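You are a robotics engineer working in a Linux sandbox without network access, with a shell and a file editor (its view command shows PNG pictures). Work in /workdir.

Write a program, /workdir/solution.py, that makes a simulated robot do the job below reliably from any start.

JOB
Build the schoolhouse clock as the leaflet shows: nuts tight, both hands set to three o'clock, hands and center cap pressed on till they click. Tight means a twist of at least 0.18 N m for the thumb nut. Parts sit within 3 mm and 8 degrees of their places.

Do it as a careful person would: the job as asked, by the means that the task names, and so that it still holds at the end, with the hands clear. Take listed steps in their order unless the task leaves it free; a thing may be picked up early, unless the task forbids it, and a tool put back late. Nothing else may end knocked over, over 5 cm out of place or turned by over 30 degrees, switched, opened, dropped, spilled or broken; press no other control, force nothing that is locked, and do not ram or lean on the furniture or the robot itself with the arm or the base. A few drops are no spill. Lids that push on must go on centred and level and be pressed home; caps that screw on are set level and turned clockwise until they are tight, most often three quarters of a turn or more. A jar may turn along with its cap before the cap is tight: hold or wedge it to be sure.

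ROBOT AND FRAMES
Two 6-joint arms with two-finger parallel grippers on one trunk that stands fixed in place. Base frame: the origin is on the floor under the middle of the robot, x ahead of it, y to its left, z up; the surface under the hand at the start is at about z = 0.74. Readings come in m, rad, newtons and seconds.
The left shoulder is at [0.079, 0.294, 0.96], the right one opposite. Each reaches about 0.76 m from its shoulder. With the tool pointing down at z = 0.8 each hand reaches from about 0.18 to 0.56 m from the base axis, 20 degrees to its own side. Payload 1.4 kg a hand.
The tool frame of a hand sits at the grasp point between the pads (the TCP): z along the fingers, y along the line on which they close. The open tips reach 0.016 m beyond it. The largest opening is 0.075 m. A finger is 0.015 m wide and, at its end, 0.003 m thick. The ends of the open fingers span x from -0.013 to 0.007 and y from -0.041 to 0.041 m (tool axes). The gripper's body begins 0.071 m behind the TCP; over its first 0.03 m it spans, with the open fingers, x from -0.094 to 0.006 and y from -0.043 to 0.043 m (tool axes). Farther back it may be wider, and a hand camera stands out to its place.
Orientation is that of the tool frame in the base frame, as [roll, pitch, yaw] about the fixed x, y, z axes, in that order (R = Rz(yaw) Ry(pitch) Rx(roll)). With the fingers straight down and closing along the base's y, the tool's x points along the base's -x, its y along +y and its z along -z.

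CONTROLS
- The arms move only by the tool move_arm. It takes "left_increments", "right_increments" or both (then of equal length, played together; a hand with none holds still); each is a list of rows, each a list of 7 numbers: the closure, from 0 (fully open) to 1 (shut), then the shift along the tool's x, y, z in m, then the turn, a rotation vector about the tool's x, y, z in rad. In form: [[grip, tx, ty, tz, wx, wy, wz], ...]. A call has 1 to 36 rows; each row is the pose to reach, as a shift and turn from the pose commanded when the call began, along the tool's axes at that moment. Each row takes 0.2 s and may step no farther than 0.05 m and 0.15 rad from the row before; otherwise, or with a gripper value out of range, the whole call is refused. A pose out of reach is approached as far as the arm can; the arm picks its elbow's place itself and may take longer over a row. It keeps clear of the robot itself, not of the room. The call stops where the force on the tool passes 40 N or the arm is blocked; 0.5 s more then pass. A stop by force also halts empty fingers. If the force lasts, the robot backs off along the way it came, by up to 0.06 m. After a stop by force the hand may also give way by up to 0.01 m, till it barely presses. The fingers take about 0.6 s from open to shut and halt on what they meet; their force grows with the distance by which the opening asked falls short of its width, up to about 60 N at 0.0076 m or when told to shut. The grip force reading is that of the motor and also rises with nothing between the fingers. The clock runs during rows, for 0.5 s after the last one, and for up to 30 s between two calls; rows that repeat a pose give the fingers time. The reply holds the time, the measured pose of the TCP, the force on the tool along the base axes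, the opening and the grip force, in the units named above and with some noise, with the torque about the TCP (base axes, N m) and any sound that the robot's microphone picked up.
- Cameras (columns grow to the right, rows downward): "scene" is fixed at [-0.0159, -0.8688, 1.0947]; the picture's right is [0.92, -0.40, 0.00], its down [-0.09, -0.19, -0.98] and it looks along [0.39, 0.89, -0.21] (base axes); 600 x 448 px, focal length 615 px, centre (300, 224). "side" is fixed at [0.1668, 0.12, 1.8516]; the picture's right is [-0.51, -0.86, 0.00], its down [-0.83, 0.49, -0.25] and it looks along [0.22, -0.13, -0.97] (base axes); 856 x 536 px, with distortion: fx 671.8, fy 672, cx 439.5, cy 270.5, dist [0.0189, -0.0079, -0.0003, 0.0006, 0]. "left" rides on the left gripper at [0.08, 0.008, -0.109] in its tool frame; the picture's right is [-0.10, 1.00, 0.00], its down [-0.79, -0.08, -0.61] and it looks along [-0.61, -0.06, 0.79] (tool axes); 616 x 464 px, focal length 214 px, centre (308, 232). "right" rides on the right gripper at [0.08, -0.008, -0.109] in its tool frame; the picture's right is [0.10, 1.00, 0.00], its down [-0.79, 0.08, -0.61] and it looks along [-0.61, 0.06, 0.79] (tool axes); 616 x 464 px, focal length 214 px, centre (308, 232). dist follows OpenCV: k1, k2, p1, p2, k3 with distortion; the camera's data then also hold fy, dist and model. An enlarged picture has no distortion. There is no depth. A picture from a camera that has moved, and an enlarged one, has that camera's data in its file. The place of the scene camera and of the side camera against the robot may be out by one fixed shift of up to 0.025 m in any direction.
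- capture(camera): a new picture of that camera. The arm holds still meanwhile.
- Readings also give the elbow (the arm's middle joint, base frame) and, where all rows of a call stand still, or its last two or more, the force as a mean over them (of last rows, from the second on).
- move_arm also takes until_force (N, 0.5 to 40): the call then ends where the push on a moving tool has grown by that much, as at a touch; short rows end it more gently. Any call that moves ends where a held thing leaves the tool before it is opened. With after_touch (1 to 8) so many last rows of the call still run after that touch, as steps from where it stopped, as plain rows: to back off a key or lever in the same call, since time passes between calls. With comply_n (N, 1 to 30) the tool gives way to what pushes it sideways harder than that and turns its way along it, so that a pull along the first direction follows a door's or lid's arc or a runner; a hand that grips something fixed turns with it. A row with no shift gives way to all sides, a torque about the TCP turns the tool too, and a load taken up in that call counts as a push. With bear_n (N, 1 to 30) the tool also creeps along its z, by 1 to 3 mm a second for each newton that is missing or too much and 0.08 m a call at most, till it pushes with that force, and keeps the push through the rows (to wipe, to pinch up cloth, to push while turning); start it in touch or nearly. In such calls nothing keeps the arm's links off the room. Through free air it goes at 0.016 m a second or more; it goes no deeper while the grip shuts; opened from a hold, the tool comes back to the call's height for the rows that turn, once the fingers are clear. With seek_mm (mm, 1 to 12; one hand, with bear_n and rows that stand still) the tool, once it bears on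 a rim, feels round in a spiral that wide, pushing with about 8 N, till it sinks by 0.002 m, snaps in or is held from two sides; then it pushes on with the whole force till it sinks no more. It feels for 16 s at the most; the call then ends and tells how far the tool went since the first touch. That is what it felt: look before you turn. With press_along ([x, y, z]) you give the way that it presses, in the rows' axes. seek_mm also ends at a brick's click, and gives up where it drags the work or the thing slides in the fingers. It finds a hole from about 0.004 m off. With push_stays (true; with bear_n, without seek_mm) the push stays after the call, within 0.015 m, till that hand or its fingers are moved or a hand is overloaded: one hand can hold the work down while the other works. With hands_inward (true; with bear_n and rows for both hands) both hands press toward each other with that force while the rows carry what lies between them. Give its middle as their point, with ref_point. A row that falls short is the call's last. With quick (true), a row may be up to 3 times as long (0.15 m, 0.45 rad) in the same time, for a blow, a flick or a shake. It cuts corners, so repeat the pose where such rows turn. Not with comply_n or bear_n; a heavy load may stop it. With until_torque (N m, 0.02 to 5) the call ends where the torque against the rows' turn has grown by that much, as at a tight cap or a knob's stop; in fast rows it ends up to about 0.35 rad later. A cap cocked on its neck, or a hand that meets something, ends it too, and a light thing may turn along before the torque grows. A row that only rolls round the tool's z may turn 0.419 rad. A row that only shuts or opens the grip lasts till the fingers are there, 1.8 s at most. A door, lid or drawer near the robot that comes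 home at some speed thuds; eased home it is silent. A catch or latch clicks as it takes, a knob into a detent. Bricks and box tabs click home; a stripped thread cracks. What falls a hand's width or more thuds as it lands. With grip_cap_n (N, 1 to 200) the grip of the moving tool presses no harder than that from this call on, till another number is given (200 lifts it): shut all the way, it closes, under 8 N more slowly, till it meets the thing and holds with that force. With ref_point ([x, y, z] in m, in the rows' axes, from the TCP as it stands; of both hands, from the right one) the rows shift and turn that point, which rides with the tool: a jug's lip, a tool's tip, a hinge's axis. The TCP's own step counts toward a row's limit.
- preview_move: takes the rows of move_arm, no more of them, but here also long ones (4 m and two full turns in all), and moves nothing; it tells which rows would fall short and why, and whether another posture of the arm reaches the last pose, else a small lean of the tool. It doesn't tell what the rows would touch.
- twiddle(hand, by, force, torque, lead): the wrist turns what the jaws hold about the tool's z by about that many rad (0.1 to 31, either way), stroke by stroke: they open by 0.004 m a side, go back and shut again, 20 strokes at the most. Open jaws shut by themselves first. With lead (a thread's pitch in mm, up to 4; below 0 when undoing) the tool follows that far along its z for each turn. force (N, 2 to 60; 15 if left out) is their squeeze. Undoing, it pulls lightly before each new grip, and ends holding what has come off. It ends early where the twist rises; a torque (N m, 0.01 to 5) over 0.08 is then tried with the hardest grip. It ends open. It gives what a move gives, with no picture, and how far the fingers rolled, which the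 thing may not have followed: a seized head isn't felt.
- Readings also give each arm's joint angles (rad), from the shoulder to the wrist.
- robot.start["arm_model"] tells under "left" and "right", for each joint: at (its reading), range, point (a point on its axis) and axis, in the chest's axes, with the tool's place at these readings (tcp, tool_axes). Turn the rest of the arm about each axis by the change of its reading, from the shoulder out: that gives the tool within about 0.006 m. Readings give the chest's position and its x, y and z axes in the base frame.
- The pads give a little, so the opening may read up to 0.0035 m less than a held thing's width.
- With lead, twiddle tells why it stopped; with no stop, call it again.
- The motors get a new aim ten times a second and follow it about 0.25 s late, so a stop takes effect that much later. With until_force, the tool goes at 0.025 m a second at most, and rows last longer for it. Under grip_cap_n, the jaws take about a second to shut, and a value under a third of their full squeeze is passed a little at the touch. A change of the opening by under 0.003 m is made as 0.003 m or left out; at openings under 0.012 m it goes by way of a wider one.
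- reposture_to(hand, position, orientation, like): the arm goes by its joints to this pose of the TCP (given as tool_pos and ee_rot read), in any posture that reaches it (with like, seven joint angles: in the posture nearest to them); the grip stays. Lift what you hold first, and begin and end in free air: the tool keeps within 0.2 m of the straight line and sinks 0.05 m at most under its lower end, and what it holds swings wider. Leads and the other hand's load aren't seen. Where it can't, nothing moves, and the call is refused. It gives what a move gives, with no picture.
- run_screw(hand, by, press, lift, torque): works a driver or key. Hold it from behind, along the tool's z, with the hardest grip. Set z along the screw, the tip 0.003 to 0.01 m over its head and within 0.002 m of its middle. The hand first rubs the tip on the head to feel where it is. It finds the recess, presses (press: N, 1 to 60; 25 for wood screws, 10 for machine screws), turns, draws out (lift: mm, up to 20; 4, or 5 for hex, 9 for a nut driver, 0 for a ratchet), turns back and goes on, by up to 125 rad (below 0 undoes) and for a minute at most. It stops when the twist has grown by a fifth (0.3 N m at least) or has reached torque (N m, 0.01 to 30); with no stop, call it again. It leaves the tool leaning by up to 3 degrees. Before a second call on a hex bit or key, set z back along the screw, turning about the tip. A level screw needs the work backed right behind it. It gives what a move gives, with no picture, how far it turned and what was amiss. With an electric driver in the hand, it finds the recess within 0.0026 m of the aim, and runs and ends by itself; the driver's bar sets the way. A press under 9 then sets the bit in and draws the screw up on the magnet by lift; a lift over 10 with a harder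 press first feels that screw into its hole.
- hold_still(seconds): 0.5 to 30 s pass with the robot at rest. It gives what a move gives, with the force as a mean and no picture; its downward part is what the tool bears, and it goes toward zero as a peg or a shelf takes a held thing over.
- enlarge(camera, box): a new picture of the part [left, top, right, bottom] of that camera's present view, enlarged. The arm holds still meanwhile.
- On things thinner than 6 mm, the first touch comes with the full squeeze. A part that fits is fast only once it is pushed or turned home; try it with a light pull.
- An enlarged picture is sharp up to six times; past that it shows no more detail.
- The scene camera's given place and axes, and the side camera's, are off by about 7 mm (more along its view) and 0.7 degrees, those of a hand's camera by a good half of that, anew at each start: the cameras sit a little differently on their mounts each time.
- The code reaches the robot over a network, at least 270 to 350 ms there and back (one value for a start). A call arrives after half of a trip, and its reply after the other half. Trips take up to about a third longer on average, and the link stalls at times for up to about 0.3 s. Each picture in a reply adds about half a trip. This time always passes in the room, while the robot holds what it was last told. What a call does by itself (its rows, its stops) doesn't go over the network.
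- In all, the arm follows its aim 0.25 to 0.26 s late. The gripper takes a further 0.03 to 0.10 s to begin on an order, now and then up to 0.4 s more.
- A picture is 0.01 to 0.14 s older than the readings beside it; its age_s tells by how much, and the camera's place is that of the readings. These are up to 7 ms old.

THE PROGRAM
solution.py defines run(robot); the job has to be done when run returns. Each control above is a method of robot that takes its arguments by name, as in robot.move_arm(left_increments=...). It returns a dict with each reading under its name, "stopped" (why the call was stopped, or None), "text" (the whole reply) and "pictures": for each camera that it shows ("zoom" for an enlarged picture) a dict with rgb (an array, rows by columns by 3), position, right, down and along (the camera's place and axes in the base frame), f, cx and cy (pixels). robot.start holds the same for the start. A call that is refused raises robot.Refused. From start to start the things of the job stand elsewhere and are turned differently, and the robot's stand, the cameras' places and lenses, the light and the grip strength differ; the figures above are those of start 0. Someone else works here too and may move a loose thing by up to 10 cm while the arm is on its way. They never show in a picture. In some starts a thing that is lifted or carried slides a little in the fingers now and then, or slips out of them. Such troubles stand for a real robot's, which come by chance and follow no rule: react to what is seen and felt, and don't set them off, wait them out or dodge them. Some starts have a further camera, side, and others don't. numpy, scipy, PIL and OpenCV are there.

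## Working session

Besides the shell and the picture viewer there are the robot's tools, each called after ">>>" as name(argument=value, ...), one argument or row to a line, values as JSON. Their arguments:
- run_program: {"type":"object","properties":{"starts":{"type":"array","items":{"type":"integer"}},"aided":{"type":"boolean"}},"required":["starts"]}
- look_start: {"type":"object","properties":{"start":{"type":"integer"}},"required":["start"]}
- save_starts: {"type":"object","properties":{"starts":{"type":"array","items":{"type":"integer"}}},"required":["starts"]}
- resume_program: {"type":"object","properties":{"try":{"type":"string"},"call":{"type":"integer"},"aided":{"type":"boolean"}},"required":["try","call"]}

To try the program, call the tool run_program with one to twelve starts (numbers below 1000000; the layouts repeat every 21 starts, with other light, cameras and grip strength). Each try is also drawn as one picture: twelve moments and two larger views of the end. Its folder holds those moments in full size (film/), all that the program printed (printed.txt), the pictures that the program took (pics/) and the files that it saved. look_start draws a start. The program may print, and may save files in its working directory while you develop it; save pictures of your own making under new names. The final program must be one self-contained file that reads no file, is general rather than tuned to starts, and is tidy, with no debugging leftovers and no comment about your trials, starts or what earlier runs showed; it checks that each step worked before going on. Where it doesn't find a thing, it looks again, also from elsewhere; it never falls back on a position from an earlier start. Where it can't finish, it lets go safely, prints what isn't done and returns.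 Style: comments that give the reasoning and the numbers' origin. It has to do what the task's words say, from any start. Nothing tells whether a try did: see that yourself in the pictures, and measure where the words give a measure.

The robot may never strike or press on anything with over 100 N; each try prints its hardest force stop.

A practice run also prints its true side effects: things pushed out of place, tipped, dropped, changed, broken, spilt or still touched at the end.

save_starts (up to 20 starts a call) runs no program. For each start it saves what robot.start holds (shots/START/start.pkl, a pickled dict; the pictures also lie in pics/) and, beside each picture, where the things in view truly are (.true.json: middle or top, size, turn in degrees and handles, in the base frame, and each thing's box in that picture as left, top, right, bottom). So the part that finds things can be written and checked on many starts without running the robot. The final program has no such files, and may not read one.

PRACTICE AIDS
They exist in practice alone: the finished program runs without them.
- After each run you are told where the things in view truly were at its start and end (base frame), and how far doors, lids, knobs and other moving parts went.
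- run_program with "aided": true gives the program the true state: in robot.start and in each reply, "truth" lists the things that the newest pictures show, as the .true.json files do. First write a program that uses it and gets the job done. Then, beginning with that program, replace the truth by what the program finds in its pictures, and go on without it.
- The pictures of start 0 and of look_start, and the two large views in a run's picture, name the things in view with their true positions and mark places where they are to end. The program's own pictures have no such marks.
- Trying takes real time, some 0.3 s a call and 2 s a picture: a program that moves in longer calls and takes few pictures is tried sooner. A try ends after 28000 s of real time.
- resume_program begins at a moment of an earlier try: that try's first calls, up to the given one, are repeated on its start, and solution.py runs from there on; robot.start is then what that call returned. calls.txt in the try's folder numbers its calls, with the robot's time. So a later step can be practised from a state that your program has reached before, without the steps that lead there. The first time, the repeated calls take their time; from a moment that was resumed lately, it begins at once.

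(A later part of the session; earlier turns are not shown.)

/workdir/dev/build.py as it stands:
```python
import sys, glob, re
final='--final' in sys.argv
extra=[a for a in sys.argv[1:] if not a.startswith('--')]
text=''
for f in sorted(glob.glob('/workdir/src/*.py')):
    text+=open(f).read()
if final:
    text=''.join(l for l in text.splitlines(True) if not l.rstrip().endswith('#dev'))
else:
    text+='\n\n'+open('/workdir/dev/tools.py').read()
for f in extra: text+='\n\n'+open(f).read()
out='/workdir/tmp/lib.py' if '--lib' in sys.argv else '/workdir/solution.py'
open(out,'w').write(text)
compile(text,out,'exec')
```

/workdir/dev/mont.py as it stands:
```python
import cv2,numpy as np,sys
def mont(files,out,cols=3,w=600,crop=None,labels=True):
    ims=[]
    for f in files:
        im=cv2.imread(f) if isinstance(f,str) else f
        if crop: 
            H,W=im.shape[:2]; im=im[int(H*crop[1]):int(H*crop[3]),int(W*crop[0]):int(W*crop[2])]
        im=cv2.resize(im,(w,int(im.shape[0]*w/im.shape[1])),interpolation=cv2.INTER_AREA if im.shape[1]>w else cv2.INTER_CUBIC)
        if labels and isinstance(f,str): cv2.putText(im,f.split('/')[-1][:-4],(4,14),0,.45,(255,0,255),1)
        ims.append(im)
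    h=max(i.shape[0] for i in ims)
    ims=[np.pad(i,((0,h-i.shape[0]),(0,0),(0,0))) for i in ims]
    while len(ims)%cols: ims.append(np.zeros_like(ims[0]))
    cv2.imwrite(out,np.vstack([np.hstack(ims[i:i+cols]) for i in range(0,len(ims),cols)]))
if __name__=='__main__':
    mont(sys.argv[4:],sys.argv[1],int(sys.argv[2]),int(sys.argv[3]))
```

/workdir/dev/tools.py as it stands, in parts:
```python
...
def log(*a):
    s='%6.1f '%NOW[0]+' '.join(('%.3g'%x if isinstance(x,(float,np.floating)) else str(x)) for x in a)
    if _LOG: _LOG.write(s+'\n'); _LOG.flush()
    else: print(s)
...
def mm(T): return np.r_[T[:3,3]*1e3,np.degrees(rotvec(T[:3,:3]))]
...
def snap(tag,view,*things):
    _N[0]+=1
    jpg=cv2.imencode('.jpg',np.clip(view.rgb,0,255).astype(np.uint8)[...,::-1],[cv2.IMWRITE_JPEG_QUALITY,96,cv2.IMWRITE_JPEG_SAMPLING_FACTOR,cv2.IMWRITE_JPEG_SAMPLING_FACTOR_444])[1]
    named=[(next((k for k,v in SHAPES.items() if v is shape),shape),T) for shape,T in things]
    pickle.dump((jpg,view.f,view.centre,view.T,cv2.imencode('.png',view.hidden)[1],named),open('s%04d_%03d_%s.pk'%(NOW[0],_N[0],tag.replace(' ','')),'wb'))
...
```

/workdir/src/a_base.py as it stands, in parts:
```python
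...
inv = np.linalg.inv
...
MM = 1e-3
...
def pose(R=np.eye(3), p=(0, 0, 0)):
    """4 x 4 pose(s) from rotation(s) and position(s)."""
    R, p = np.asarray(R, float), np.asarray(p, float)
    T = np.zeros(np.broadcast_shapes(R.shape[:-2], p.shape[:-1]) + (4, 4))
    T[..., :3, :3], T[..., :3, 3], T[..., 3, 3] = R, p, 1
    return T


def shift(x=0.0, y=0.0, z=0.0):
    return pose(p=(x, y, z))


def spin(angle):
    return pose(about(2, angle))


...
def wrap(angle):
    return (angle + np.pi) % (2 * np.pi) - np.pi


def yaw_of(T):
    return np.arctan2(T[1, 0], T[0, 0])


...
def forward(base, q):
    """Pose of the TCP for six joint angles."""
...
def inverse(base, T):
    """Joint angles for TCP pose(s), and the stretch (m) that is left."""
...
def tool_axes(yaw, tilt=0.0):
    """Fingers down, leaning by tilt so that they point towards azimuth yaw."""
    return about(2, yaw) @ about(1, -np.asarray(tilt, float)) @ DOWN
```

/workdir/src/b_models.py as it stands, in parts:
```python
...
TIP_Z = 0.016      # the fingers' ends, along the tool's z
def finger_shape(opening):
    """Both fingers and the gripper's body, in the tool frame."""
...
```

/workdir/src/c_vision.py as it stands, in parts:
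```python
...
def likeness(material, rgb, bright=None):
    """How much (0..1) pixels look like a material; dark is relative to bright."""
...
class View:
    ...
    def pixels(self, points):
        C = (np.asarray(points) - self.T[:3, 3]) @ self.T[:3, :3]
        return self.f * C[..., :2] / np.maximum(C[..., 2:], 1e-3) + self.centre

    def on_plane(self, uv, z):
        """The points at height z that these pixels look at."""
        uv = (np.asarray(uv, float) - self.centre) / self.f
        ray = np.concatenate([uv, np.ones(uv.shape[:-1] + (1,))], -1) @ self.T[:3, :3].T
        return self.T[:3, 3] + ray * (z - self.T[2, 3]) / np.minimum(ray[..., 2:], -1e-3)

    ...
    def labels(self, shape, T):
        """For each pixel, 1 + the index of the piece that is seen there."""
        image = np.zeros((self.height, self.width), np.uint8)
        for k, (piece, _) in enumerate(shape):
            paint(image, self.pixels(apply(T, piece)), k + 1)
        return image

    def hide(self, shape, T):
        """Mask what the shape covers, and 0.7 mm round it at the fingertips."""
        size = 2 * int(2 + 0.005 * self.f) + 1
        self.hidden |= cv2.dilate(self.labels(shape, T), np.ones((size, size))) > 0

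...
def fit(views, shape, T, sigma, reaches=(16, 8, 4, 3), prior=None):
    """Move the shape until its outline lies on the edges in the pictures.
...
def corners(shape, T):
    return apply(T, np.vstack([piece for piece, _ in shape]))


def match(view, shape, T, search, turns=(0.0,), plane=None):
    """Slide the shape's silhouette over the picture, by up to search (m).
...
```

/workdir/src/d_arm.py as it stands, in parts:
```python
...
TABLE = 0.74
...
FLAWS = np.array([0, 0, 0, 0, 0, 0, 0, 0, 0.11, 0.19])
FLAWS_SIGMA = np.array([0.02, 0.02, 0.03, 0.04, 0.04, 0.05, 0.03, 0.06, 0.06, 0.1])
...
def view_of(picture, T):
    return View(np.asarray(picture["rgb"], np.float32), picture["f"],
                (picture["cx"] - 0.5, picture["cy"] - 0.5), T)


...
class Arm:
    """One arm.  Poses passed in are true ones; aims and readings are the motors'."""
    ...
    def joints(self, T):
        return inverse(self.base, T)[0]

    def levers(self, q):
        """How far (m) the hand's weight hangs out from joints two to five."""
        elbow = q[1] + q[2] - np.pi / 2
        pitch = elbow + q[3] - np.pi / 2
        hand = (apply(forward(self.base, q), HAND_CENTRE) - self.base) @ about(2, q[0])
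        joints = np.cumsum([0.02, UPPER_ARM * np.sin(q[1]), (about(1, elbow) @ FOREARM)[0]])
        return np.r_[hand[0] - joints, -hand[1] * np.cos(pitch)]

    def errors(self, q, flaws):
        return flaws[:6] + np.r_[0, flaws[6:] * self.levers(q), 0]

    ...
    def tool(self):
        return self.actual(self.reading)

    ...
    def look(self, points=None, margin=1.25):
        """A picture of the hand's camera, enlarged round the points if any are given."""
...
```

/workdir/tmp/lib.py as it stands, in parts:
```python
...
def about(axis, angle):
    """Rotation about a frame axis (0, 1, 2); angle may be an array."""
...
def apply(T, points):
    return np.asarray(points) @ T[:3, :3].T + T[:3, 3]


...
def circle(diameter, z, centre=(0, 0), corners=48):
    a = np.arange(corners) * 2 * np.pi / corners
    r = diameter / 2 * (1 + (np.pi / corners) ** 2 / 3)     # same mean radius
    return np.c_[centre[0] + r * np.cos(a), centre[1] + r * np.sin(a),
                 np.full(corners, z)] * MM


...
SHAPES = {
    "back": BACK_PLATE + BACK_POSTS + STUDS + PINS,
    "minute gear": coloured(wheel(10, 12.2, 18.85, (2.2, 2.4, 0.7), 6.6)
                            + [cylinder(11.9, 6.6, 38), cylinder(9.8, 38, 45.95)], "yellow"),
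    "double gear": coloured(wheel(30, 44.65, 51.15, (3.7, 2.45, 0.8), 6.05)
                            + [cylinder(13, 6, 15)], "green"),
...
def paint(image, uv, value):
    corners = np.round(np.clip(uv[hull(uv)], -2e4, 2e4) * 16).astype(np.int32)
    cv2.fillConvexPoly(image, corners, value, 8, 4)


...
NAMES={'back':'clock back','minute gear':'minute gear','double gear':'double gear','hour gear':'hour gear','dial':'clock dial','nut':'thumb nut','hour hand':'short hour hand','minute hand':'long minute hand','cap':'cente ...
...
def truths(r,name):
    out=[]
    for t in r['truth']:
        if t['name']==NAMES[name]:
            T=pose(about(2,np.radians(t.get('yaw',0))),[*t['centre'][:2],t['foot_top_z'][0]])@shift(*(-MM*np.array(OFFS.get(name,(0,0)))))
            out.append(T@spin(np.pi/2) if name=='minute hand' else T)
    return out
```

```bash
cd /workdir && cut -c1-200 runs/023_start12/log.txt
```

```text
 626.6 stretch 25.7 [ 0.67  1.02  0.87  1.25 -0.05 -0.45]
 626.6 >> above 0.818 [-3.35 -4.82 77.48 -0.27  1.27 -1.23] 0.0258 [2.9, 1.5, 0.1]  [(15.0, 1, 0.816)] back [407.23  -2.83 741.02  17.79]
 630.8 >> settled 0.786 [-1.79  0.8  66.8  -0.3   0.61 -0.01] 0.0258 [-0.4, -1.2, -0.4]  [(17.0, 1, 0.806)] back [407.51  -3.5  741.01  17.54]
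 633.4 >> near 0.773 [-0.78 -0.37 48.08  0.03  0.12  0.05] 0.0258 [2.6, 1.7, 0.7]  [(17.0, 0, 0.788)] back [407.61  -3.28 741.39  17.48]
 636.3 >> tap 0.781 [ 0.5  -0.49 44.65  0.06 -0.18 -0.2 ] 0.0258 [-2.3, -1.1, 0.4]  [(16.0, 1, 0.784)] back [406.93  -2.64 741.17  17.69]
 639.8 >> tap 0.775 [-0.96  0.18 44.75  0.02 -0.06 -0.02] 0.0258 [4.2, 3.1, 3.8]  [(17.0, 1, 0.784)] back [407.3   -2.4  741.09  17.56]
 642.7 >> tap 0.754 [-0.17  0.46 44.89 -0.05 -0.17 -0.07] 0.0258 [-3.3, -2.1, 0.5]  [(17.0, 1, 0.785)] back [406.86  -2.79 740.74  17.6 ]
 645.9 >> tap 0.757 [-0.    0.45 44.88  0.01 -0.08  0.11] 0.0258 [-1.2, -1.7, 1.4]  [(17.0, 1, 0.785)] back [407.07  -2.92 740.96  17.54]
 648.9 >> tap 0.755 [-0.15 -0.01 44.8  -0.05 -0.05 -0.06] 0.0258 [-4.1, -3.9, 1.0]  [(17.0, 1, 0.784)] back [407.29  -2.93 740.53  17.59]
 652.1 >> tap 0.757 [ 0.75 -0.41 44.11 -0.14 -0.05  0.11] 0.0258 [4.2, 3.6, 1.7]  [(17.0, 1, 0.784)] back [407.63  -2.82 741.19  17.53]
 655.1 >> tap 0.755 [ 0.36 -0.11 44.61 -0.06 -0.1   0.02] 0.0258 [2.2, 1.9, 3.3]  [(17.0, 1, 0.784)] back [407.24  -2.37 740.8   17.63]
 658.7 >> tap 0.745 [-0.19 -0.04 44.63 -0.09 -0.25 -0.  ] 0.0258 [4.3, 3.1, 3.8]  [(17.0, 1, 0.784)] back [407.04  -2.16 740.98  17.65]
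 661.6 >> tap 0.748 [-0.55  1.45 44.76  0.01 -0.19  0.06] 0.0258 [-0.5, -1.1, 2.8]  [(17.0, 1, 0.784)] back [407.36  -3.21 740.78  17.48]
 664.6 >> tap 0.774 [-0.48  1.12 44.71  0.05 -0.14 -0.08] 0.0258 [-1.9, -1.1, 1.9]  [(17.0, 1, 0.785)] back [407.34  -2.94 740.84  17.5 ]
 667.5 >> tap 0.767 [-0.22  0.19 44.59 -0.07 -0.21  0.04] 0.0258 [-2.3, -3.2, 0.5]  [(17.0, 1, 0.784)] back [407.26  -3.48 740.74  17.5 ]
 670.4 >> tap 0.791 [-1.03  0.24 44.53  0.02 -0.05  0.17] 0.0258 [-4.0, -1.6, 0.9]  [(17.0, 2, 0.784)] back [407.92  -4.24 740.62  17.37]
 673.3 >> tap 0.76 [ 0.72 -1.38 44.86  0.21  0.04 -0.07] 0.0258 [-2.6, -3.2, 1.3]  [(17.0, 1, 0.785)] back [407.24  -3.47 740.77  17.49]
 676.7 >> tap 0.75 [ 0.94 -0.83 44.83  0.22 -0.09 -0.13] 0.0258 [-2.1, -1.1, 1.0]  [(17.0, 1, 0.785)] back [406.81  -2.8  741.    17.55]
 679.6 >> tap 0.767 [ 0.64 -0.44 39.66 -0.31  0.28 -0.09] 0.0258 [-2.5, -1.3, -0.2]  [(17.0, 1, 0.779)] back [406.68  -2.82 741.26  17.56]
 682.6 >> tap 0.752 [ 0.52 -0.6  41.47 -0.33  0.05 -0.12] 0.0258 [0.6, 0.3, 0.9]  [(17.0, 2, 0.781)] back [406.39  -2.39 741.14  17.53]
 684.3 >> push 4 0.756 [ 0.01 -0.52 38.03 -0.31  0.06 -0.11] 0.0258 [-3.6, -2.7, 1.2]  [(17.0, 2, 0.778)] back [405.78  -2.63 740.8   17.63]
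 686.0 >> push 6 0.761 [-0.   -0.47 37.83 -0.13 -0.32  0.01] 0.0258 [1.8, 1.5, 7.2]  [(17.0, 2, 0.777)] back [406.02  -2.57 740.47  17.63]
 687.7 >> push 8 0.773 [ 0.05 -0.44 37.79 -0.13 -0.32  0.  ] 0.0258 [-1.4, -1.5, 6.9]  [(17.0, 2, 0.777)] back [405.47  -2.23 740.02  17.64]
 689.4 >> push 10 0.766 [ 0.07 -0.35 37.78 -0.18 -0.33  0.02] 0.0258 [-2.8, -3.4, 8.0]  [(17.0, 2, 0.777)] back [405.78  -2.59 739.62  17.63]
 691.0 >> push 12 0.765 [ 0.25 -0.28 37.63 -0.23  0.08  0.04] 0.0258 [-2.8, -2.8, 9.5]  [(17.0, 2, 0.777)] back [405.53  -2.44 739.2   17.61]
 692.8 >> push 14 0.755 [ 0.37 -0.33 37.41 -0.23  0.02 -0.07] 0.0258 [1.3, 0.0, 13.7]  [(17.0, 2, 0.777)] back [405.37  -2.24 739.02  17.71]
 694.5 >> push 16 0.749 [ 0.49 -0.2  36.56 -0.37  0.2  -0.05] 0.0258 [3.1, 2.3, 16.1] heard: snap [(17.0, 2, 0.776)] back [405.38  -1.91 738.77  17.69]
 700.3 >> after 0.789 [  1.77   1.62 100.46  -0.39  -0.13  -0.15] 0.0378 [-2.6, -2.7, -1.3]  [(17.0, 0, 0.777)] back [406.14  -3.51 740.56  17.68]
 700.3    match 0.481
 700.3 hour hand 0.955 [406.55  -3.52 778.98  -0.46   0.82  17.97] in tool [ 2.01 -1.42 81.02 -0.64  1.74 -1.71]
 700.3 RESULT [ 0.56 -0.42 38.42  0.11  1.14  0.3 ]
```

```bash
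cd /workdir
cat dev/show.py; python3 dev/build.py --lib; python3 dev/show.py 023_start12 3 460 zoom 007_tap after hourhand
```

```text
# show.py run cols width patterns...
import sys,glob
exec(open('/workdir/tmp/lib.py').read().replace("_LOG=open('log.txt','a') if os.path.basename(os.getcwd())!='workdir' else None","_LOG=None"))
d=glob.glob('/workdir/runs/'+sys.argv[1]+'*')[0]
fs=[f for p in sys.argv[4:] for f in sorted(glob.glob(d+'/s*'+p+'*.pk'))]
ims=[]
for f in fs:
    v,th=unsnap(f); ims.append((os.path.basename(f)[1:-3],draw(v,*th)))
sheet(ims,int(sys.argv[2]),int(sys.argv[3]))
```

View /workdir/tmp/m.png

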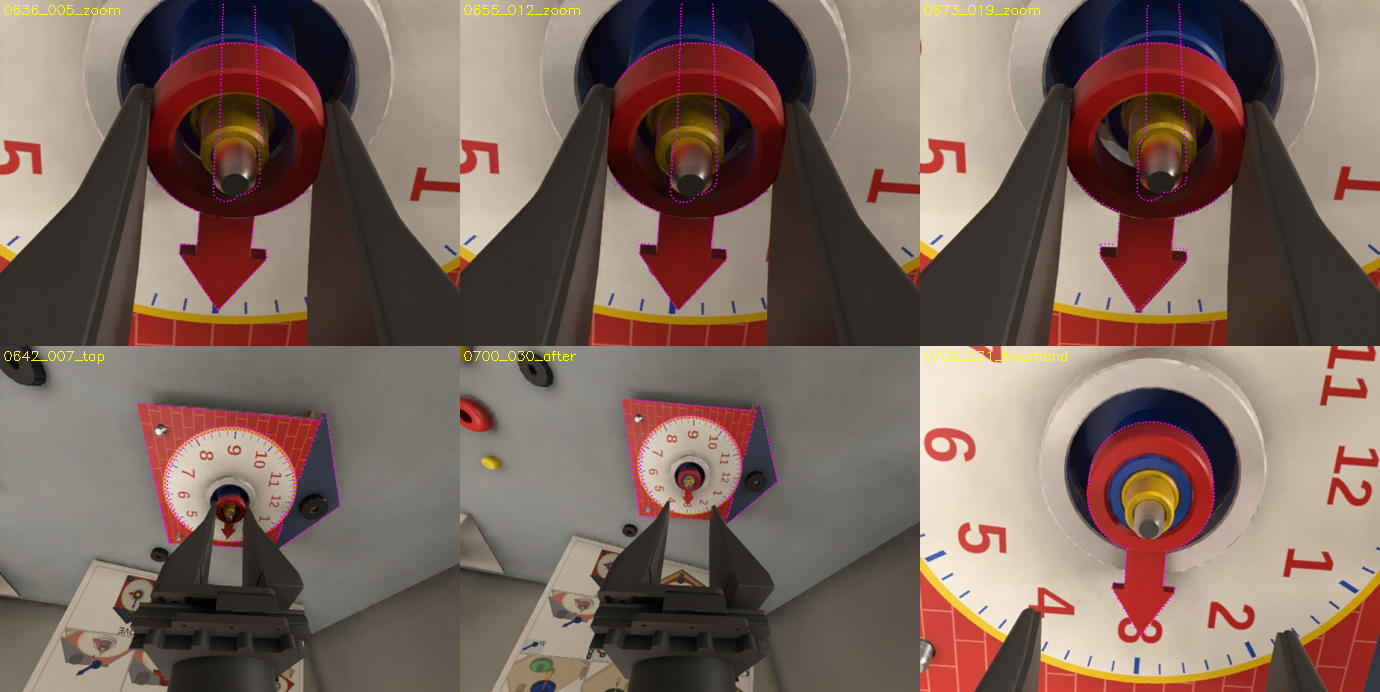

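```bash
cd /workdir && cat dev/kin0.py && cat > dev/lay.py <<'EOF'
import sys,json,glob
exec(open('/workdir/tmp/lib.py').read().replace("_LOG=open('log.txt','a') if os.path.basename(os.getcwd())!='workdir' else None","_LOG=None"))
def alltruth(s):
    th={}
    for f in glob.glob(f'/workdir/shots/{s%21}/pics/*.true.json'):
        for x in json.load(open(f))['things']: th[(x['name'],tuple(x['centre']))]=x
    return list(th.values())
COL={'yellow':(0,200,230),'green':(60,160,40),'blue':(220,80,40),'red':(40,40,220),'wood':(130,190,220),'post':(40,90,160),'steel':(150,150,150),'white':(250,250,250),'roof':(110,70,50),'dark':(30,30,30),'unseen':(200,200,200)}
if __name__=='__main__':
    ims=[]
    for s in range(21):
        im=np.full((230,270,3),235,np.uint8); k=250
        px=lambda p: np.c_[135-np.atleast_2d(p)[:,1]*k,225-np.atleast_2d(p)[:,0]*k]
        th=alltruth(s)
        for b in (.3,-.3):
            for r in (.47,.62): cv2.circle(im,tuple(px([.06,b])[0].astype(int)),int(r*k),(170,170,170),1)
        for t in th:
            if t['name'] not in NAMES.values():
                sz=np.array(t.get('size',[.03,.03,.03])[:2])/2; c=np.array([(a*sz[0],b*sz[1],0) for a,b in((1,1),(1,-1),(-1,-1),(-1,1))])@about(2,np.radians(t.get('yaw',0))).T+t['centre']
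                cv2.polylines(im,[px(c).astype(np.int32)],True,(160,0,160),1)
        for n in NAMES:
            for T in truths({'truth':th},n):
                for P,m in SHAPES[n]: paint(im,px(apply(T,P)),COL[m])
        cv2.putText(im,str(s),(3,14),0,.5,(0,0,0),1); im[-1]=0; im[:,-1]=0; ims.append(im)
    ims+=[ims[0]*0]*3
    cv2.imwrite('/workdir/tmp/m.png',np.vstack([np.hstack(ims[i:i+6]) for i in range(0,24,6)]))
EOF
python3 dev/lay.py
```

```text
import numpy as np, pickle, json
from scipy.spatial.transform import Rotation as Ro
def fk(m,q):
    R=np.eye(3); t=np.zeros(3)
    for a,p,qi,q0 in zip(m['axis'],m['point'],q,m['at']):
        a=np.array(a,float)
        if not a.any(): continue
        Ri=Ro.from_rotvec(a/np.linalg.norm(a)*(qi-q0)).as_matrix(); p=np.array(p)
        t=R@(p-Ri@p)+t; R=R@Ri
    return R@np.array(m['tcp'])+t, R@np.array(m['tool_axes']).T
def truth(s):
    th={}
    for c in ['side','scene','left','right']:
        t=json.load(open(f'/workdir/shots/{s}/pics/000_{c}.true.json'))
        for x in t['things']: th[(x['name'],tuple(x['centre']))]=x
    return list(th.values())
```

View /workdir/tmp/m.png

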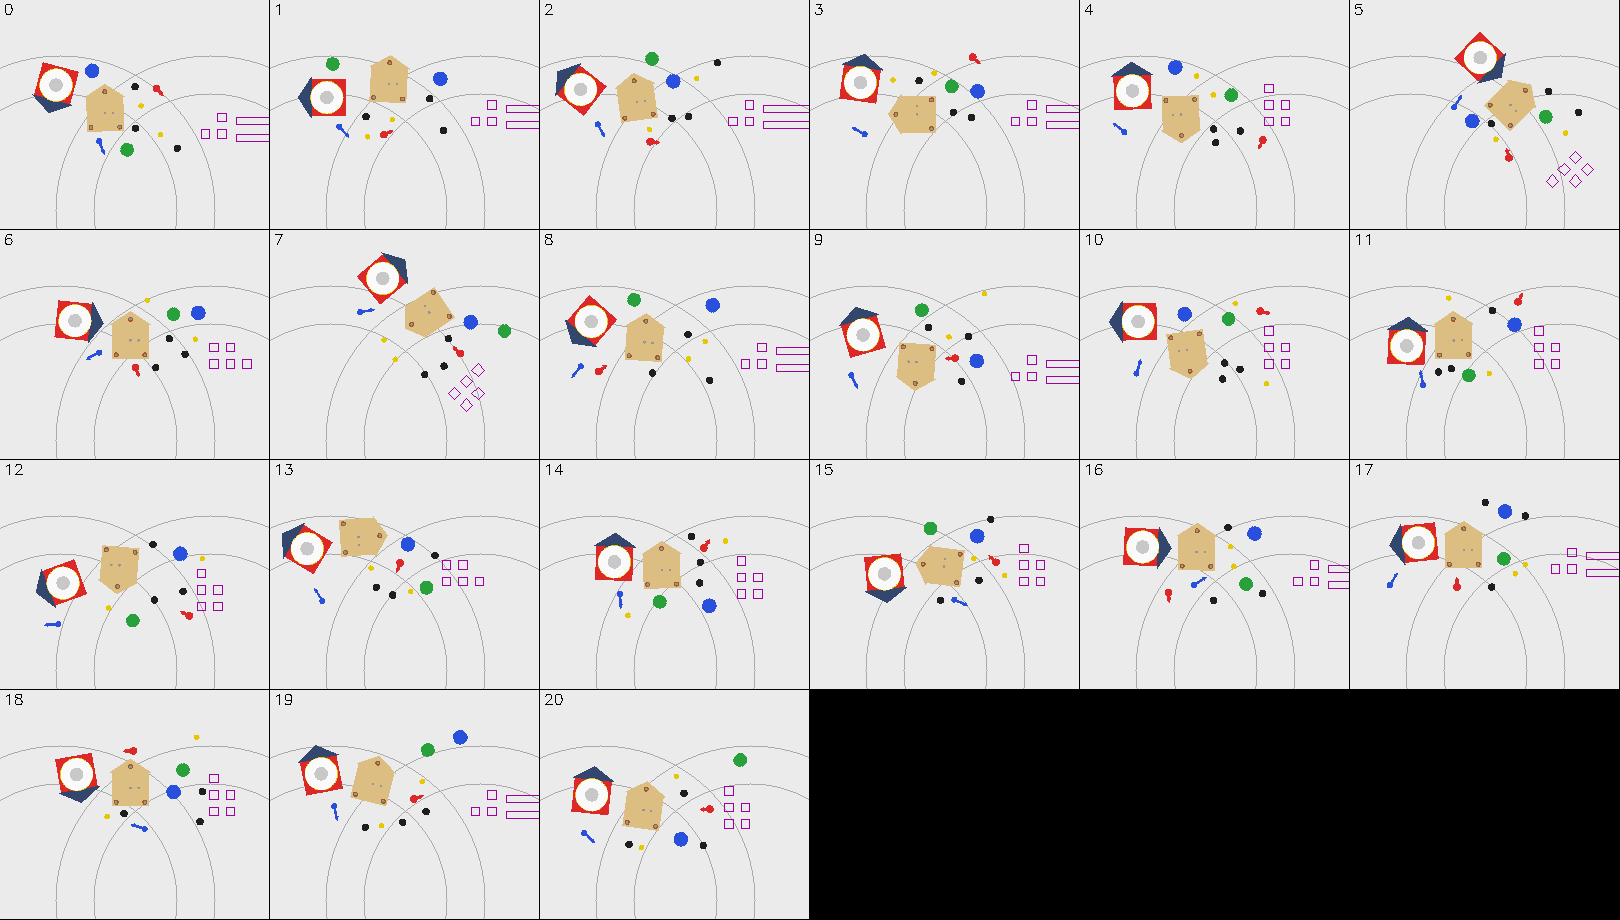

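```bash
cd /workdir && python3 dev/mont.py tmp/m.png 5 310 $(for s in 0 1 2 3 4 5 6 7 8 9 10 11 13 15 17 18 19 20; do echo shots/$s/pics/000_left.png; done) shots/5/pics/000_right.png shots/7/pics/000_right.png; python3 -c "
import pickle
for s in range(21):
    d=pickle.load(open(f'shots/{s}/start.pkl','rb')); print(s,d['left_tool_pos'],d['right_tool_pos'],list(d['pictures']),round(d['pictures']['left']['f']),d['pictures']['left']['rgb'].shape, d['chest position'] if 'chest position' in d else [k for k in d if 'chest' in k])
"
```

```text
0 [0.3374, 0.2035, 0.9823] [0.2815, -0.4344, 1.0049] ['scene', 'right', 'left', 'side'] 214 (464, 616, 3) [-0.0, 0.0, 0.96]
1 [0.3023, 0.2525, 1.0092] [0.2899, -0.4148, 0.9544] ['scene', 'right', 'left', 'side'] 214 (464, 616, 3) [0.0, -0.0001, 0.96]
2 [0.3276, 0.2231, 0.9564] [0.2869, -0.4272, 1.0007] ['scene', 'right', 'left', 'side'] 214 (464, 616, 3) [0.0001, -0.0001, 0.9599]
3 [0.3422, 0.2017, 0.9589] [0.2869, -0.4271, 0.9822] ['scene', 'right', 'left', 'side'] 214 (464, 616, 3) [0.0001, -0.0001, 0.9599]
4 [0.2928, 0.1606, 1.0042] [0.3158, -0.1047, 0.9611] ['scene', 'right', 'left', 'side'] 214 (464, 616, 3) [-0.0001, 0.0001, 0.9599]
5 [0.2982, 0.402, 0.9812] [0.3153, -0.2389, 0.9569] ['scene', 'right', 'left', 'side'] 214 (464, 616, 3) [-0.0, 0.0001, 0.9599]
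6 [0.2952, 0.1535, 1.0198] [0.3068, -0.3001, 1.0198] ['scene', 'right', 'left', 'side'] 214 (464, 616, 3) [-0.0001, -0.0001, 0.96]
7 [0.291, 0.4232, 0.9555] [0.2894, -0.1662, 0.9963] ['scene', 'right', 'left', 'side'] 214 (464, 616, 3) [0.0, -0.0, 0.96]
8 [0.3408, 0.2869, 0.9563] [0.302, -0.4012, 0.9865] ['scene', 'right', 'left', 'side'] 214 (464, 616, 3) [-0.0001, 0.0001, 0.9598]
9 [0.3429, 0.1951, 0.9578] [0.2861, -0.4291, 0.9753] ['scene', 'right', 'left', 'side'] 214 (464, 616, 3) [-0.0, -0.0, 0.96]
10 [0.3511, 0.1841, 0.9577] [0.3191, -0.1026, 0.9576] ['scene', 'right', 'left', 'side'] 214 (464, 616, 3) [-0.0, -0.0, 0.9601]
11 [0.3424, 0.1933, 0.9567] [0.3218, -0.085, 0.9568] ['scene', 'right', 'left', 'side'] 214 (464, 616, 3) [-0.0001, -0.0001, 0.9602]
12 [0.2571, 0.0878, 1.0206] [0.3038, -0.1382, 0.9574] ['scene', 'right', 'left', 'side'] 214 (464, 616, 3) [0.0, 0.0, 0.9599]
13 [0.3398, 0.1995, 0.9575] [0.3159, -0.103, 0.9815] ['scene', 'right', 'left', 'side'] 214 (464, 616, 3) [0.0001, -0.0, 0.96]
14 [0.3774, 0.1811, 0.9572] [0.3461, -0.1875, 0.9562] ['scene', 'right', 'left', 'side'] 214 (464, 616, 3) [0.0001, 0.0, 0.96]
15 [0.2547, 0.0948, 0.9579] [0.3005, -0.1433, 1.001] ['scene', 'right', 'left', 'side'] 214 (464, 616, 3) [-0.0002, -0.0002, 0.96]
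16 [0.2947, 0.1568, 0.983] [0.2782, -0.4407, 0.9551] ['scene', 'right', 'left', 'side'] 214 (464, 616, 3) [-0.0002, 0.0001, 0.96]
17 [0.2947, 0.1544, 1.0212] [0.2685, -0.4524, 1.0018] ['scene', 'right', 'left', 'side'] 214 (464, 616, 3) [-0.0002, 0.0, 0.9602]
18 [0.2968, 0.1515, 0.9976] [0.3796, -0.1991, 0.9556] ['scene', 'right', 'left', 'side'] 214 (464, 616, 3) [0.0, -0.0, 0.9599]
19 [0.3153, 0.2388, 0.9563] [0.286, -0.4299, 0.9543] ['scene', 'right', 'left', 'side'] 214 (464, 616, 3) [-0.0002, 0.0001, 0.9599]
20 [0.3069, 0.1286, 0.9908] [0.307, -0.1284, 0.9567] ['scene', 'right', 'left', 'side'] 214 (464, 616, 3) [-0.0, 0.0001, 0.9599]
```

View /workdir/tmp/m.png

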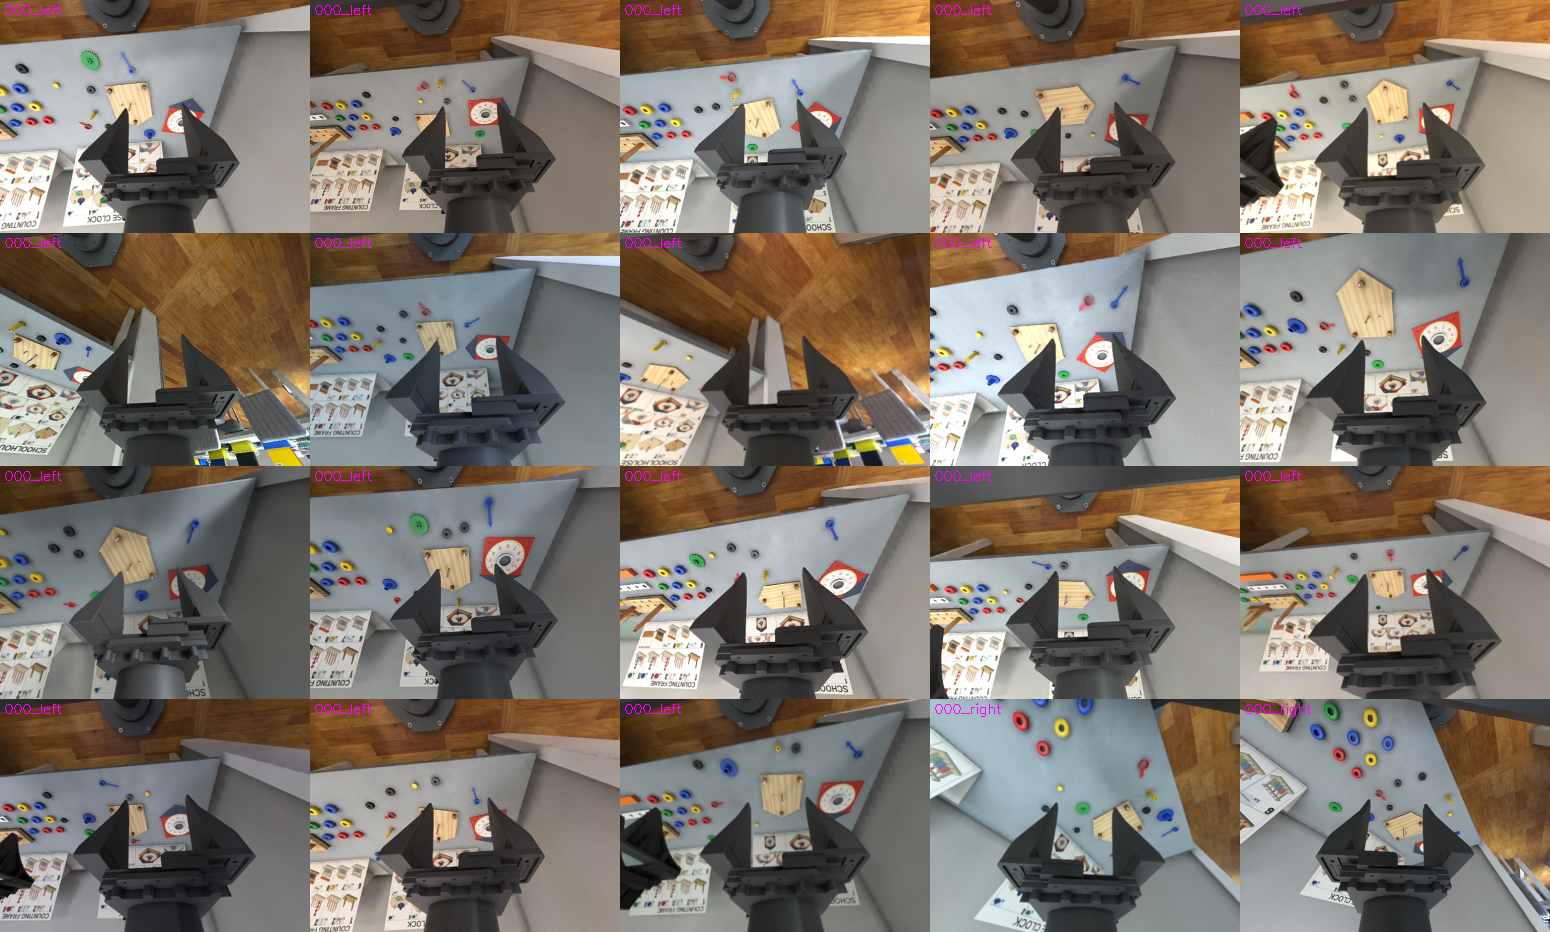

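```bash
cd /workdir && cat > src/e_sight.py <<'EOF'


# --------------------------------------------------------------- measuring
# For each part: the material to look for, the number of turns to try in the
# first match, and its teeth.
LOOKS = {
    "back": ("wood", 24, 0), "dial": ("red", 24, 0),
    "minute gear": ("yellow", 1, 10), "double gear": ("green", 1, 30),
    "hour gear": ("blue", 1, 32), "nut": ("dark", 1, 0),
    "hour hand": ("red", 24, 0), "minute hand": ("blue", 36, 0), "cap": ("yellow", 1, 0),
}
REACH = 0.80       # nothing farther from both shoulders can belong to the job


def find_mount(arm):
    """Place the camera against the open fingers, which it always sees."""
    fingers = finger_shape(arm.width)
    view = arm.look(apply(arm.tool, [(x, y, z) for x in (-0.02, 0.01) for y in (-0.045, 0.045)
                                     for z in (-0.012, TIP_Z)]), 1.2)
    view.hidden[:] = 0
    T, share = fit([view], fingers, arm.tool, [4 * MM] * 3 + [0.007] * 3, (30, 16, 8, 4, 3))
    snap("fingers", view, (fingers, T))  #dev
    log("mount", share, mm(inv(arm.tool) @ T))  #dev
    if share > 0.5:
        arm.mount = inv(T) @ view.T
    return share > 0.5


def blobs(view, name, level=TABLE):
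    """Places where a patch of the part's colour and about its size is seen."""
    shape, material = SHAPES[name], LOOKS[name][0]
    is_material = np.array([False] + [m == material for _, m in shape])
    points = corners(shape, np.eye(4))
    mask = (likeness(material, view.rgb) > 0.5) & (view.hidden == 0)
    _, _, stats, centres = cv2.connectedComponentsWithStats(mask.astype(np.uint8))
    for area, uv in zip(stats[1:, cv2.CC_STAT_AREA], centres[1:]):
        if area < 8:
            continue
        T = shift(*view.on_plane(uv, level + 0.3 * points[:, 2].max())[:2], level)
        if np.hypot(T[0, 3] - 0.06, abs(T[1, 3]) - 0.3) > REACH:
            continue
        box = np.ptp(view.pixels(apply(T, points)), axis=0).prod()
        if 0.03 * box < area < 1.6 * box:
            if 0.35 < area / max(is_material[view.labels(shape, T)].sum(), 1) < 1.75:
                yield T


def place_in(view, name, T, search, sigma, turns=None, shape=None):
    """A part's pose from one picture and a guess; also how well it fits (0..1)."""
    _, steps, teeth = LOOKS[name]
    shape = shape or SHAPES[name]
    if turns is None:
        turns = np.arange(steps) * 2 * np.pi / steps
    if search > 6 * MM or len(turns) > 1:
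        T, _ = match(view, shape, T, search, turns)
    if search > 0:
        T, score = match(view, shape, T, 4 * MM, (0, -0.08, 0.08) if len(turns) > 1 else (0,))
        if score < 0.05:
            return T, 0.0
    large = name in ("back", "dial")
    T, share = fit([view], shape, T, sigma, (30, 20, 12, 8, 4, 3) if large else (12, 8, 4, 3))
    if teeth:
        T, share = max((fit([view], shape, T @ spin(k * np.pi / 2 / teeth), sigma, (8, 4, 3))
                        for k in range(4)), key=lambda result: result[1])
    return T, share


class Calibration:
    """Learns the arms' flaws from how things that lie flat on the table look.

    Every picture tells the camera's height and lean; pictures of a thing that
    has not moved in between also tell the rest.
    """

    def __init__(self, arms):
        self.arms = arms
        self.sightings = []

    def add(self, arm, key, T):
        """T is the pose as the arm, in its present place, has just measured it."""
        seen = inv(arm.tool) @ T
        self.sightings.append((self.arms.index(arm), key, arm.joints(arm.reading), seen))
        flaws = least_squares(self.misfit, np.concatenate([a.flaws for a in self.arms]),
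                              loss="soft_l1", f_scale=2.0, x_scale=np.tile(FLAWS_SIGMA, 2),
                              max_nfev=6).x
        for a, own in zip(self.arms, flaws.reshape(2, -1)):
            a.flaws = own
        return arm.tool @ seen

    def misfit(self, flaws):
        flaws, places = flaws.reshape(2, -1), {}
        out = [((flaws - FLAWS) / FLAWS_SIGMA).ravel()]
        for k, key, q, seen in self.sightings:
            arm = self.arms[k]
            T = forward(arm.base, q + arm.errors(q, flaws[k])) @ seen
            out.append([(T[2, 3] - TABLE) / MM, T[0, 2] / 0.005, T[1, 2] / 0.005])
            places.setdefault(key, []).append([T[0, 3], T[1, 3], yaw_of(T)])
        for rows in places.values():
            rows = wrap(np.array(rows) - rows[0])
            out.append(((rows - rows.mean(0)) / (MM, MM, 0.005)).ravel())
        return np.concatenate(out)


def lookout(arm, point, roll=0.0, tilt=0.0, distance=0.15):
    """A tool pose from which the point shows just before the fingertips.

    The tool leans further where the arm would not reach otherwise.
    """
    for tilt in np.arange(tilt, 1.0, 0.05):
        R = tool_axes(arm.azimuth(point), tilt) @ about(2, -roll)
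        T = pose(R, np.asarray(point) - R @ (0.03, 0, distance))
        if inverse(arm.base, T)[1] > 0.03:
            break
    return T
EOF
python3 - <<'EOF'
import re
s=open('/workdir/src/d_arm.py').read()
s=s.replace('''    def levers(self, q):''','''    def azimuth(self, point):
        return np.arctan2(point[1] - self.base[1], point[0] - self.base[0])

    def levers(self, q):''')
open('/workdir/src/d_arm.py','w').write(s)
EOF
cat > dev/lib.py <<'EOF'
import sys,json,glob
exec(open('/workdir/tmp/lib.py').read().replace("_LOG=open('log.txt','a') if os.path.basename(os.getcwd())!='workdir' else None","_LOG=None"))
def alltruth(s):
    th={}
    for f in glob.glob(f'/workdir/shots/{s%21}/pics/*.true.json'):
        for x in json.load(open(f))['things']: th[(x['name'],tuple(x['centre']))]=x
    return {'truth':list(th.values())}
EOF
python3 dev/build.py --lib; cat > tmp/t.py <<'EOF'
exec(open('/workdir/dev/lib.py').read())
for s in range(21):
    d=pickle.load(open(f'/workdir/shots/{s}/start.pkl','rb'))
    class R: start=d
    for side in ('left','right'):
        A=Arm(R,side); v=view_of(d['pictures'][side],A.tool@A.mount); v.hide(finger_shape(.075),A.tool)
        t=time.time(); out=[]
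        G=truths(alltruth(s),'back')[0]
        for T in blobs(v,'back'):
            T,sh=place_in(v,'back',T,.05,[.02,.02,.02,.06,.06,.15]); out.append('%.2f %s'%(sh,mm(inv(G)@T).round()))
        print(s,side,'%.1f'%(time.time()-t),out)
EOF
python3 tmp/t.py
```

```text
0 left 0.2 ['0.07 [ 145. -243.  -15.   -4.   -0. -148.]', '0.80 [21.  6.  1. -1. -3. -1.]']
0 right 0.3 ['0.29 [ 610. -301.   34.   -2.   -4.  179.]', '0.07 [ 169. -278.    5.   -2.    1.  112.]', '0.78 [ 10. -15. -15.  -2.  -2.   0.]', '0.34 [604.  67.  11.  -2.  -2.  -2.]']
1 left 0.1 ['0.36 [575.  38. -17.  -5.  12. 100.]']
1 right 0.2 ['0.36 [553.  70. -12.  -6.  -6. -93.]', '0.44 [ 33.   7.  -4.   6.  -1. -94.]']
2 left 0.3 ['0.05 [  80. -244.  -19.   -2.    1.  -31.]', '0.38 [-305. -252.  -20.   -4.   -2.  167.]', '0.70 [16. 12. -6.  1. -0. -0.]', '0.34 [ 627.   15.    0.   -0.   -2. -105.]']
2 right 0.3 ['0.26 [ 525. -370.   -3.   -1.    1.  166.]', '0.15 [ 120. -336.    5.   -1.    1.   79.]', '0.20 [583.  -2. -17.  -5.  -4. -90.]', '0.72 [-5. 43.  9. -3.  4. -6.]']
3 left 0.3 ['0.07 [-123.  -36.  -19.   -1.   -3.   84.]', '0.81 [26. -4.  5.  0. -3.  2.]', '0.19 [ 222. -630.   -5.    6.    1.   71.]']
3 right 0.3 ['0.18 [-217. -548.  -50.   -0.    1.   87.]', '0.33 [-263. -154.    8.    0.    2.   -3.]', '0.75 [26. -5. -0.  0.  1. -3.]', '0.18 [ 142. -559.   10.   -2.    1. -126.]']
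4 left 0.3 ['0.16 [-95. 217.  -0.   1.  -1.   0.]', '0.12 [ 210.  191.  -32.   -2.   -0. -110.]', '0.77 [-17.  -4.   5.   1.   2.   1.]']
4 right 0.3 ['0.26 [-340.  247.    8.   -2.   -0.    1.]', '0.10 [-65. 263.   7.  -1.   0.  11.]', '0.31 [ -14.   49.  -26.   -7.    7. -178.]', '0.32 [-672. -141.  -19.   10.   16.  -90.]']
5 left 0.1 ['0.48 [19. -3. -4. -1. -1. 90.]']
5 right 0.0 []
6 left 0.2 ['0.80 [  2. -13. -11.  -3.  -0.  -2.]', '0.32 [ 591.   27.   -2.   -9.   -4. -105.]']
6 right 0.3 ['0.32 [ 381. -262.   -2.   -0.   -0.  179.]', '0.12 [  60. -208.  -38.   -4.   -4.   86.]', '0.23 [632.  97.   3.  -1.   2.  94.]', '0.76 [-17.  40.  -3.   3.  -0.  -2.]']
7 left 0.3 ['0.28 [-197.  514.  -32.    4.   -8.  160.]', '0.27 [191. 602.  -7.  -2.   0.  62.]', '0.75 [ -5. -15.   2.  -0.   3.   1.]', '0.35 [ -5. -16.  -2.  -0.   4.  90.]']
7 right 0.2 ['0.11 [-562.  -81.  -11.    3.   -0.   46.]', '0.49 [  1.   0. -14.   1.   4. -91.]']
8 left 0.2 ['0.09 [ 108. -238.   -8.   -3.    0. -144.]', '0.36 [-191. -286.   26.    1.    0.   96.]']
8 right 0.4 ['0.36 [ 556. -262.   71.    2.    1.  -88.]', '0.16 [ 233. -291.  -16.    1.   -3. -121.]', '0.77 [ -6.   9. -34.  -4.  -1.  -4.]', '0.18 [819. 162.  -9.   2.   1.  45.]', '0.35 [603. 111.  -5.  -1.  -1.   1.]']
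9 left 0.1 ['0.33 [  -4.   20.   -1.   -6.    3. -179.]']
9 right 0.2 ['0.00 [-604.  205.   12.   -2.   -1. -174.]', '0.95 [27. 19. -2.  0. -1.  2.]', '0.26 [-554. -173.   -9.    2.   -2. -174.]']
10 left 0.1 ['0.31 [-20.  14.   1.   4.   0. 180.]']
10 right 0.3 ['0.12 [ 46. 227.  -8.  -1.   2.  -7.]', '0.30 [   3.    1.   -9.   -4.   -4. -153.]', '0.29 [-622.  -22.   -1.   -1.   -1.   78.]']
11 left 0.1 ['0.77 [  3. -10.  -9.  -4.  -0.  -3.]']
11 right 0.3 ['0.09 [ 310. -264.  -15.   -1.    0. -134.]', '0.29 [ -54. -299.   -0.    1.   -1. -178.]', '0.58 [-23.   3. -10.  -1.   1. -87.]', '0.39 [637. 108. -23. -16.   3.  83.]']
12 left 0.2 ['0.39 [200. 380.  -3.  -0.   1.   7.]', '0.65 [-9. -5.  6.  0.  1.  2.]', '0.19 [-608.  -95.    8.   -6.   -2.  103.]']
12 right 0.2 ['0.31 [-630.  -92.   -3.   -1.    2.   93.]', '0.25 [ -31.   23.   -3.   -1.   -1. -124.]']
13 left 0.3 ['0.25 [370. 129. -37.  -2.  -4. -91.]', '0.32 [ 395. -254.    7.   -2.    2.  178.]', '0.79 [  0. -24.  -6.  -2.  -1.   3.]', '0.20 [ 42. 582.  -1.  -1.  -4.  23.]']
13 right 0.2 ['0.26 [391. 355. -10.  -1.  -0. -93.]', '0.35 [ 30. 674. -19. -15.   2. 177.]']
14 left 0.2 ['0.10 [  53. -244.   37.    3.   -0. -165.]', '0.49 [  4.  17. -19.   1.   1. -90.]']
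14 right 0.3 ['0.46 [ 306. -291.   30.    0.    1.  -92.]', '0.36 [ -12. -284.    5.    0.    2.  -91.]', '0.48 [ -5.   6. -12.  -0.  -1. -90.]', '0.19 [628.  71. -13.  -4.   4.  67.]']
15 left 0.2 ['0.26 [  13.   26.   -8.   -4.    5. -121.]', '0.38 [ 215. -640.  -22.    3.    4.    7.]']
15 right 0.2 ['0.27 [-214. -278.   -3.   -0.    0.   99.]', '0.17 [-271.   91.    3.   -3.   -5.   94.]', '0.85 [-1. 19. -5.  1.  1.  3.]']
16 left 0.3 ['0.00 [-252. -316.    0.    0.    0.  176.]', '0.15 [ 105. -300.  -37.    3.    3.    2.]', '0.79 [ 2. 15.  6.  3. -1.  2.]', '0.24 [673. 153. -10.  -4.   4. -87.]']
16 right 0.2 ['0.25 [ 565. -328.    3.    1.   -1. -177.]', '0.73 [ -3. -25. -24.  -1.  -2.   2.]', '0.06 [560.  65.  -2.  -1.   0. -33.]']
17 left 0.2 ['0.09 [ 107. -331.  -28.   -0.    1.  -12.]', '0.09 [-228. -299.   -6.   -0.   -0. -162.]', '0.76 [-14. -25. -14.  -4.   1.  -0.]']
17 right 0.3 ['0.28 [ 579. -344.   28.   -2.    1.  177.]', '0.16 [ 172. -298.  -30.   -3.    1.   68.]', '0.72 [  7.  13. -16.  -3.  -1.  -2.]', '0.45 [579. 119. -47.  -8.   7.  81.]']
18 left 0.3 ['0.27 [-320. -330.    2.   -0.   -1.  170.]', '0.18 [  60. -290.  -35.   -2.    4.  178.]', '0.75 [ 8.  2. -2. -0.  0. -1.]', '0.20 [613.  48.   1.  -4.   4. -74.]']
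18 right 0.3 ['0.37 [ 276. -272.   60.    3.   -1.  -90.]', '0.38 [ -44. -272.    9.    5.   -3.   91.]', '0.82 [-22.  18.  13.   6.   1.   0.]', '0.38 [624. 128.  -5.   3.  -2. -94.]']
19 left 0.2 ['0.36 [  93. -292.  -16.   -1.   -3. -167.]', '0.24 [-199. -365.  -27.    5.   -0. -167.]', '0.39 [18. -1. -8. -2. -1. 90.]']
19 right 0.3 ['0.30 [ 677. -163.    1.    2.    2. -165.]', '0.36 [ 300. -310.    9.   -8.    1.  110.]', '0.80 [ -9. -14. -20.  -0.  -1.   2.]', '0.21 [559. 210.   0.  -2.  -3.   3.]']
20 left 0.2 ['0.22 [ 278. -204. -105.   -4.    5.  102.]', '0.83 [-12. -13.  -8.  -3.  -1.   4.]']
20 right 0.2 ['0.84 [-11.   3.   4.   0.   2.  -0.]', '0.12 [605. 201. -13.  -3.  -3. -55.]']
```

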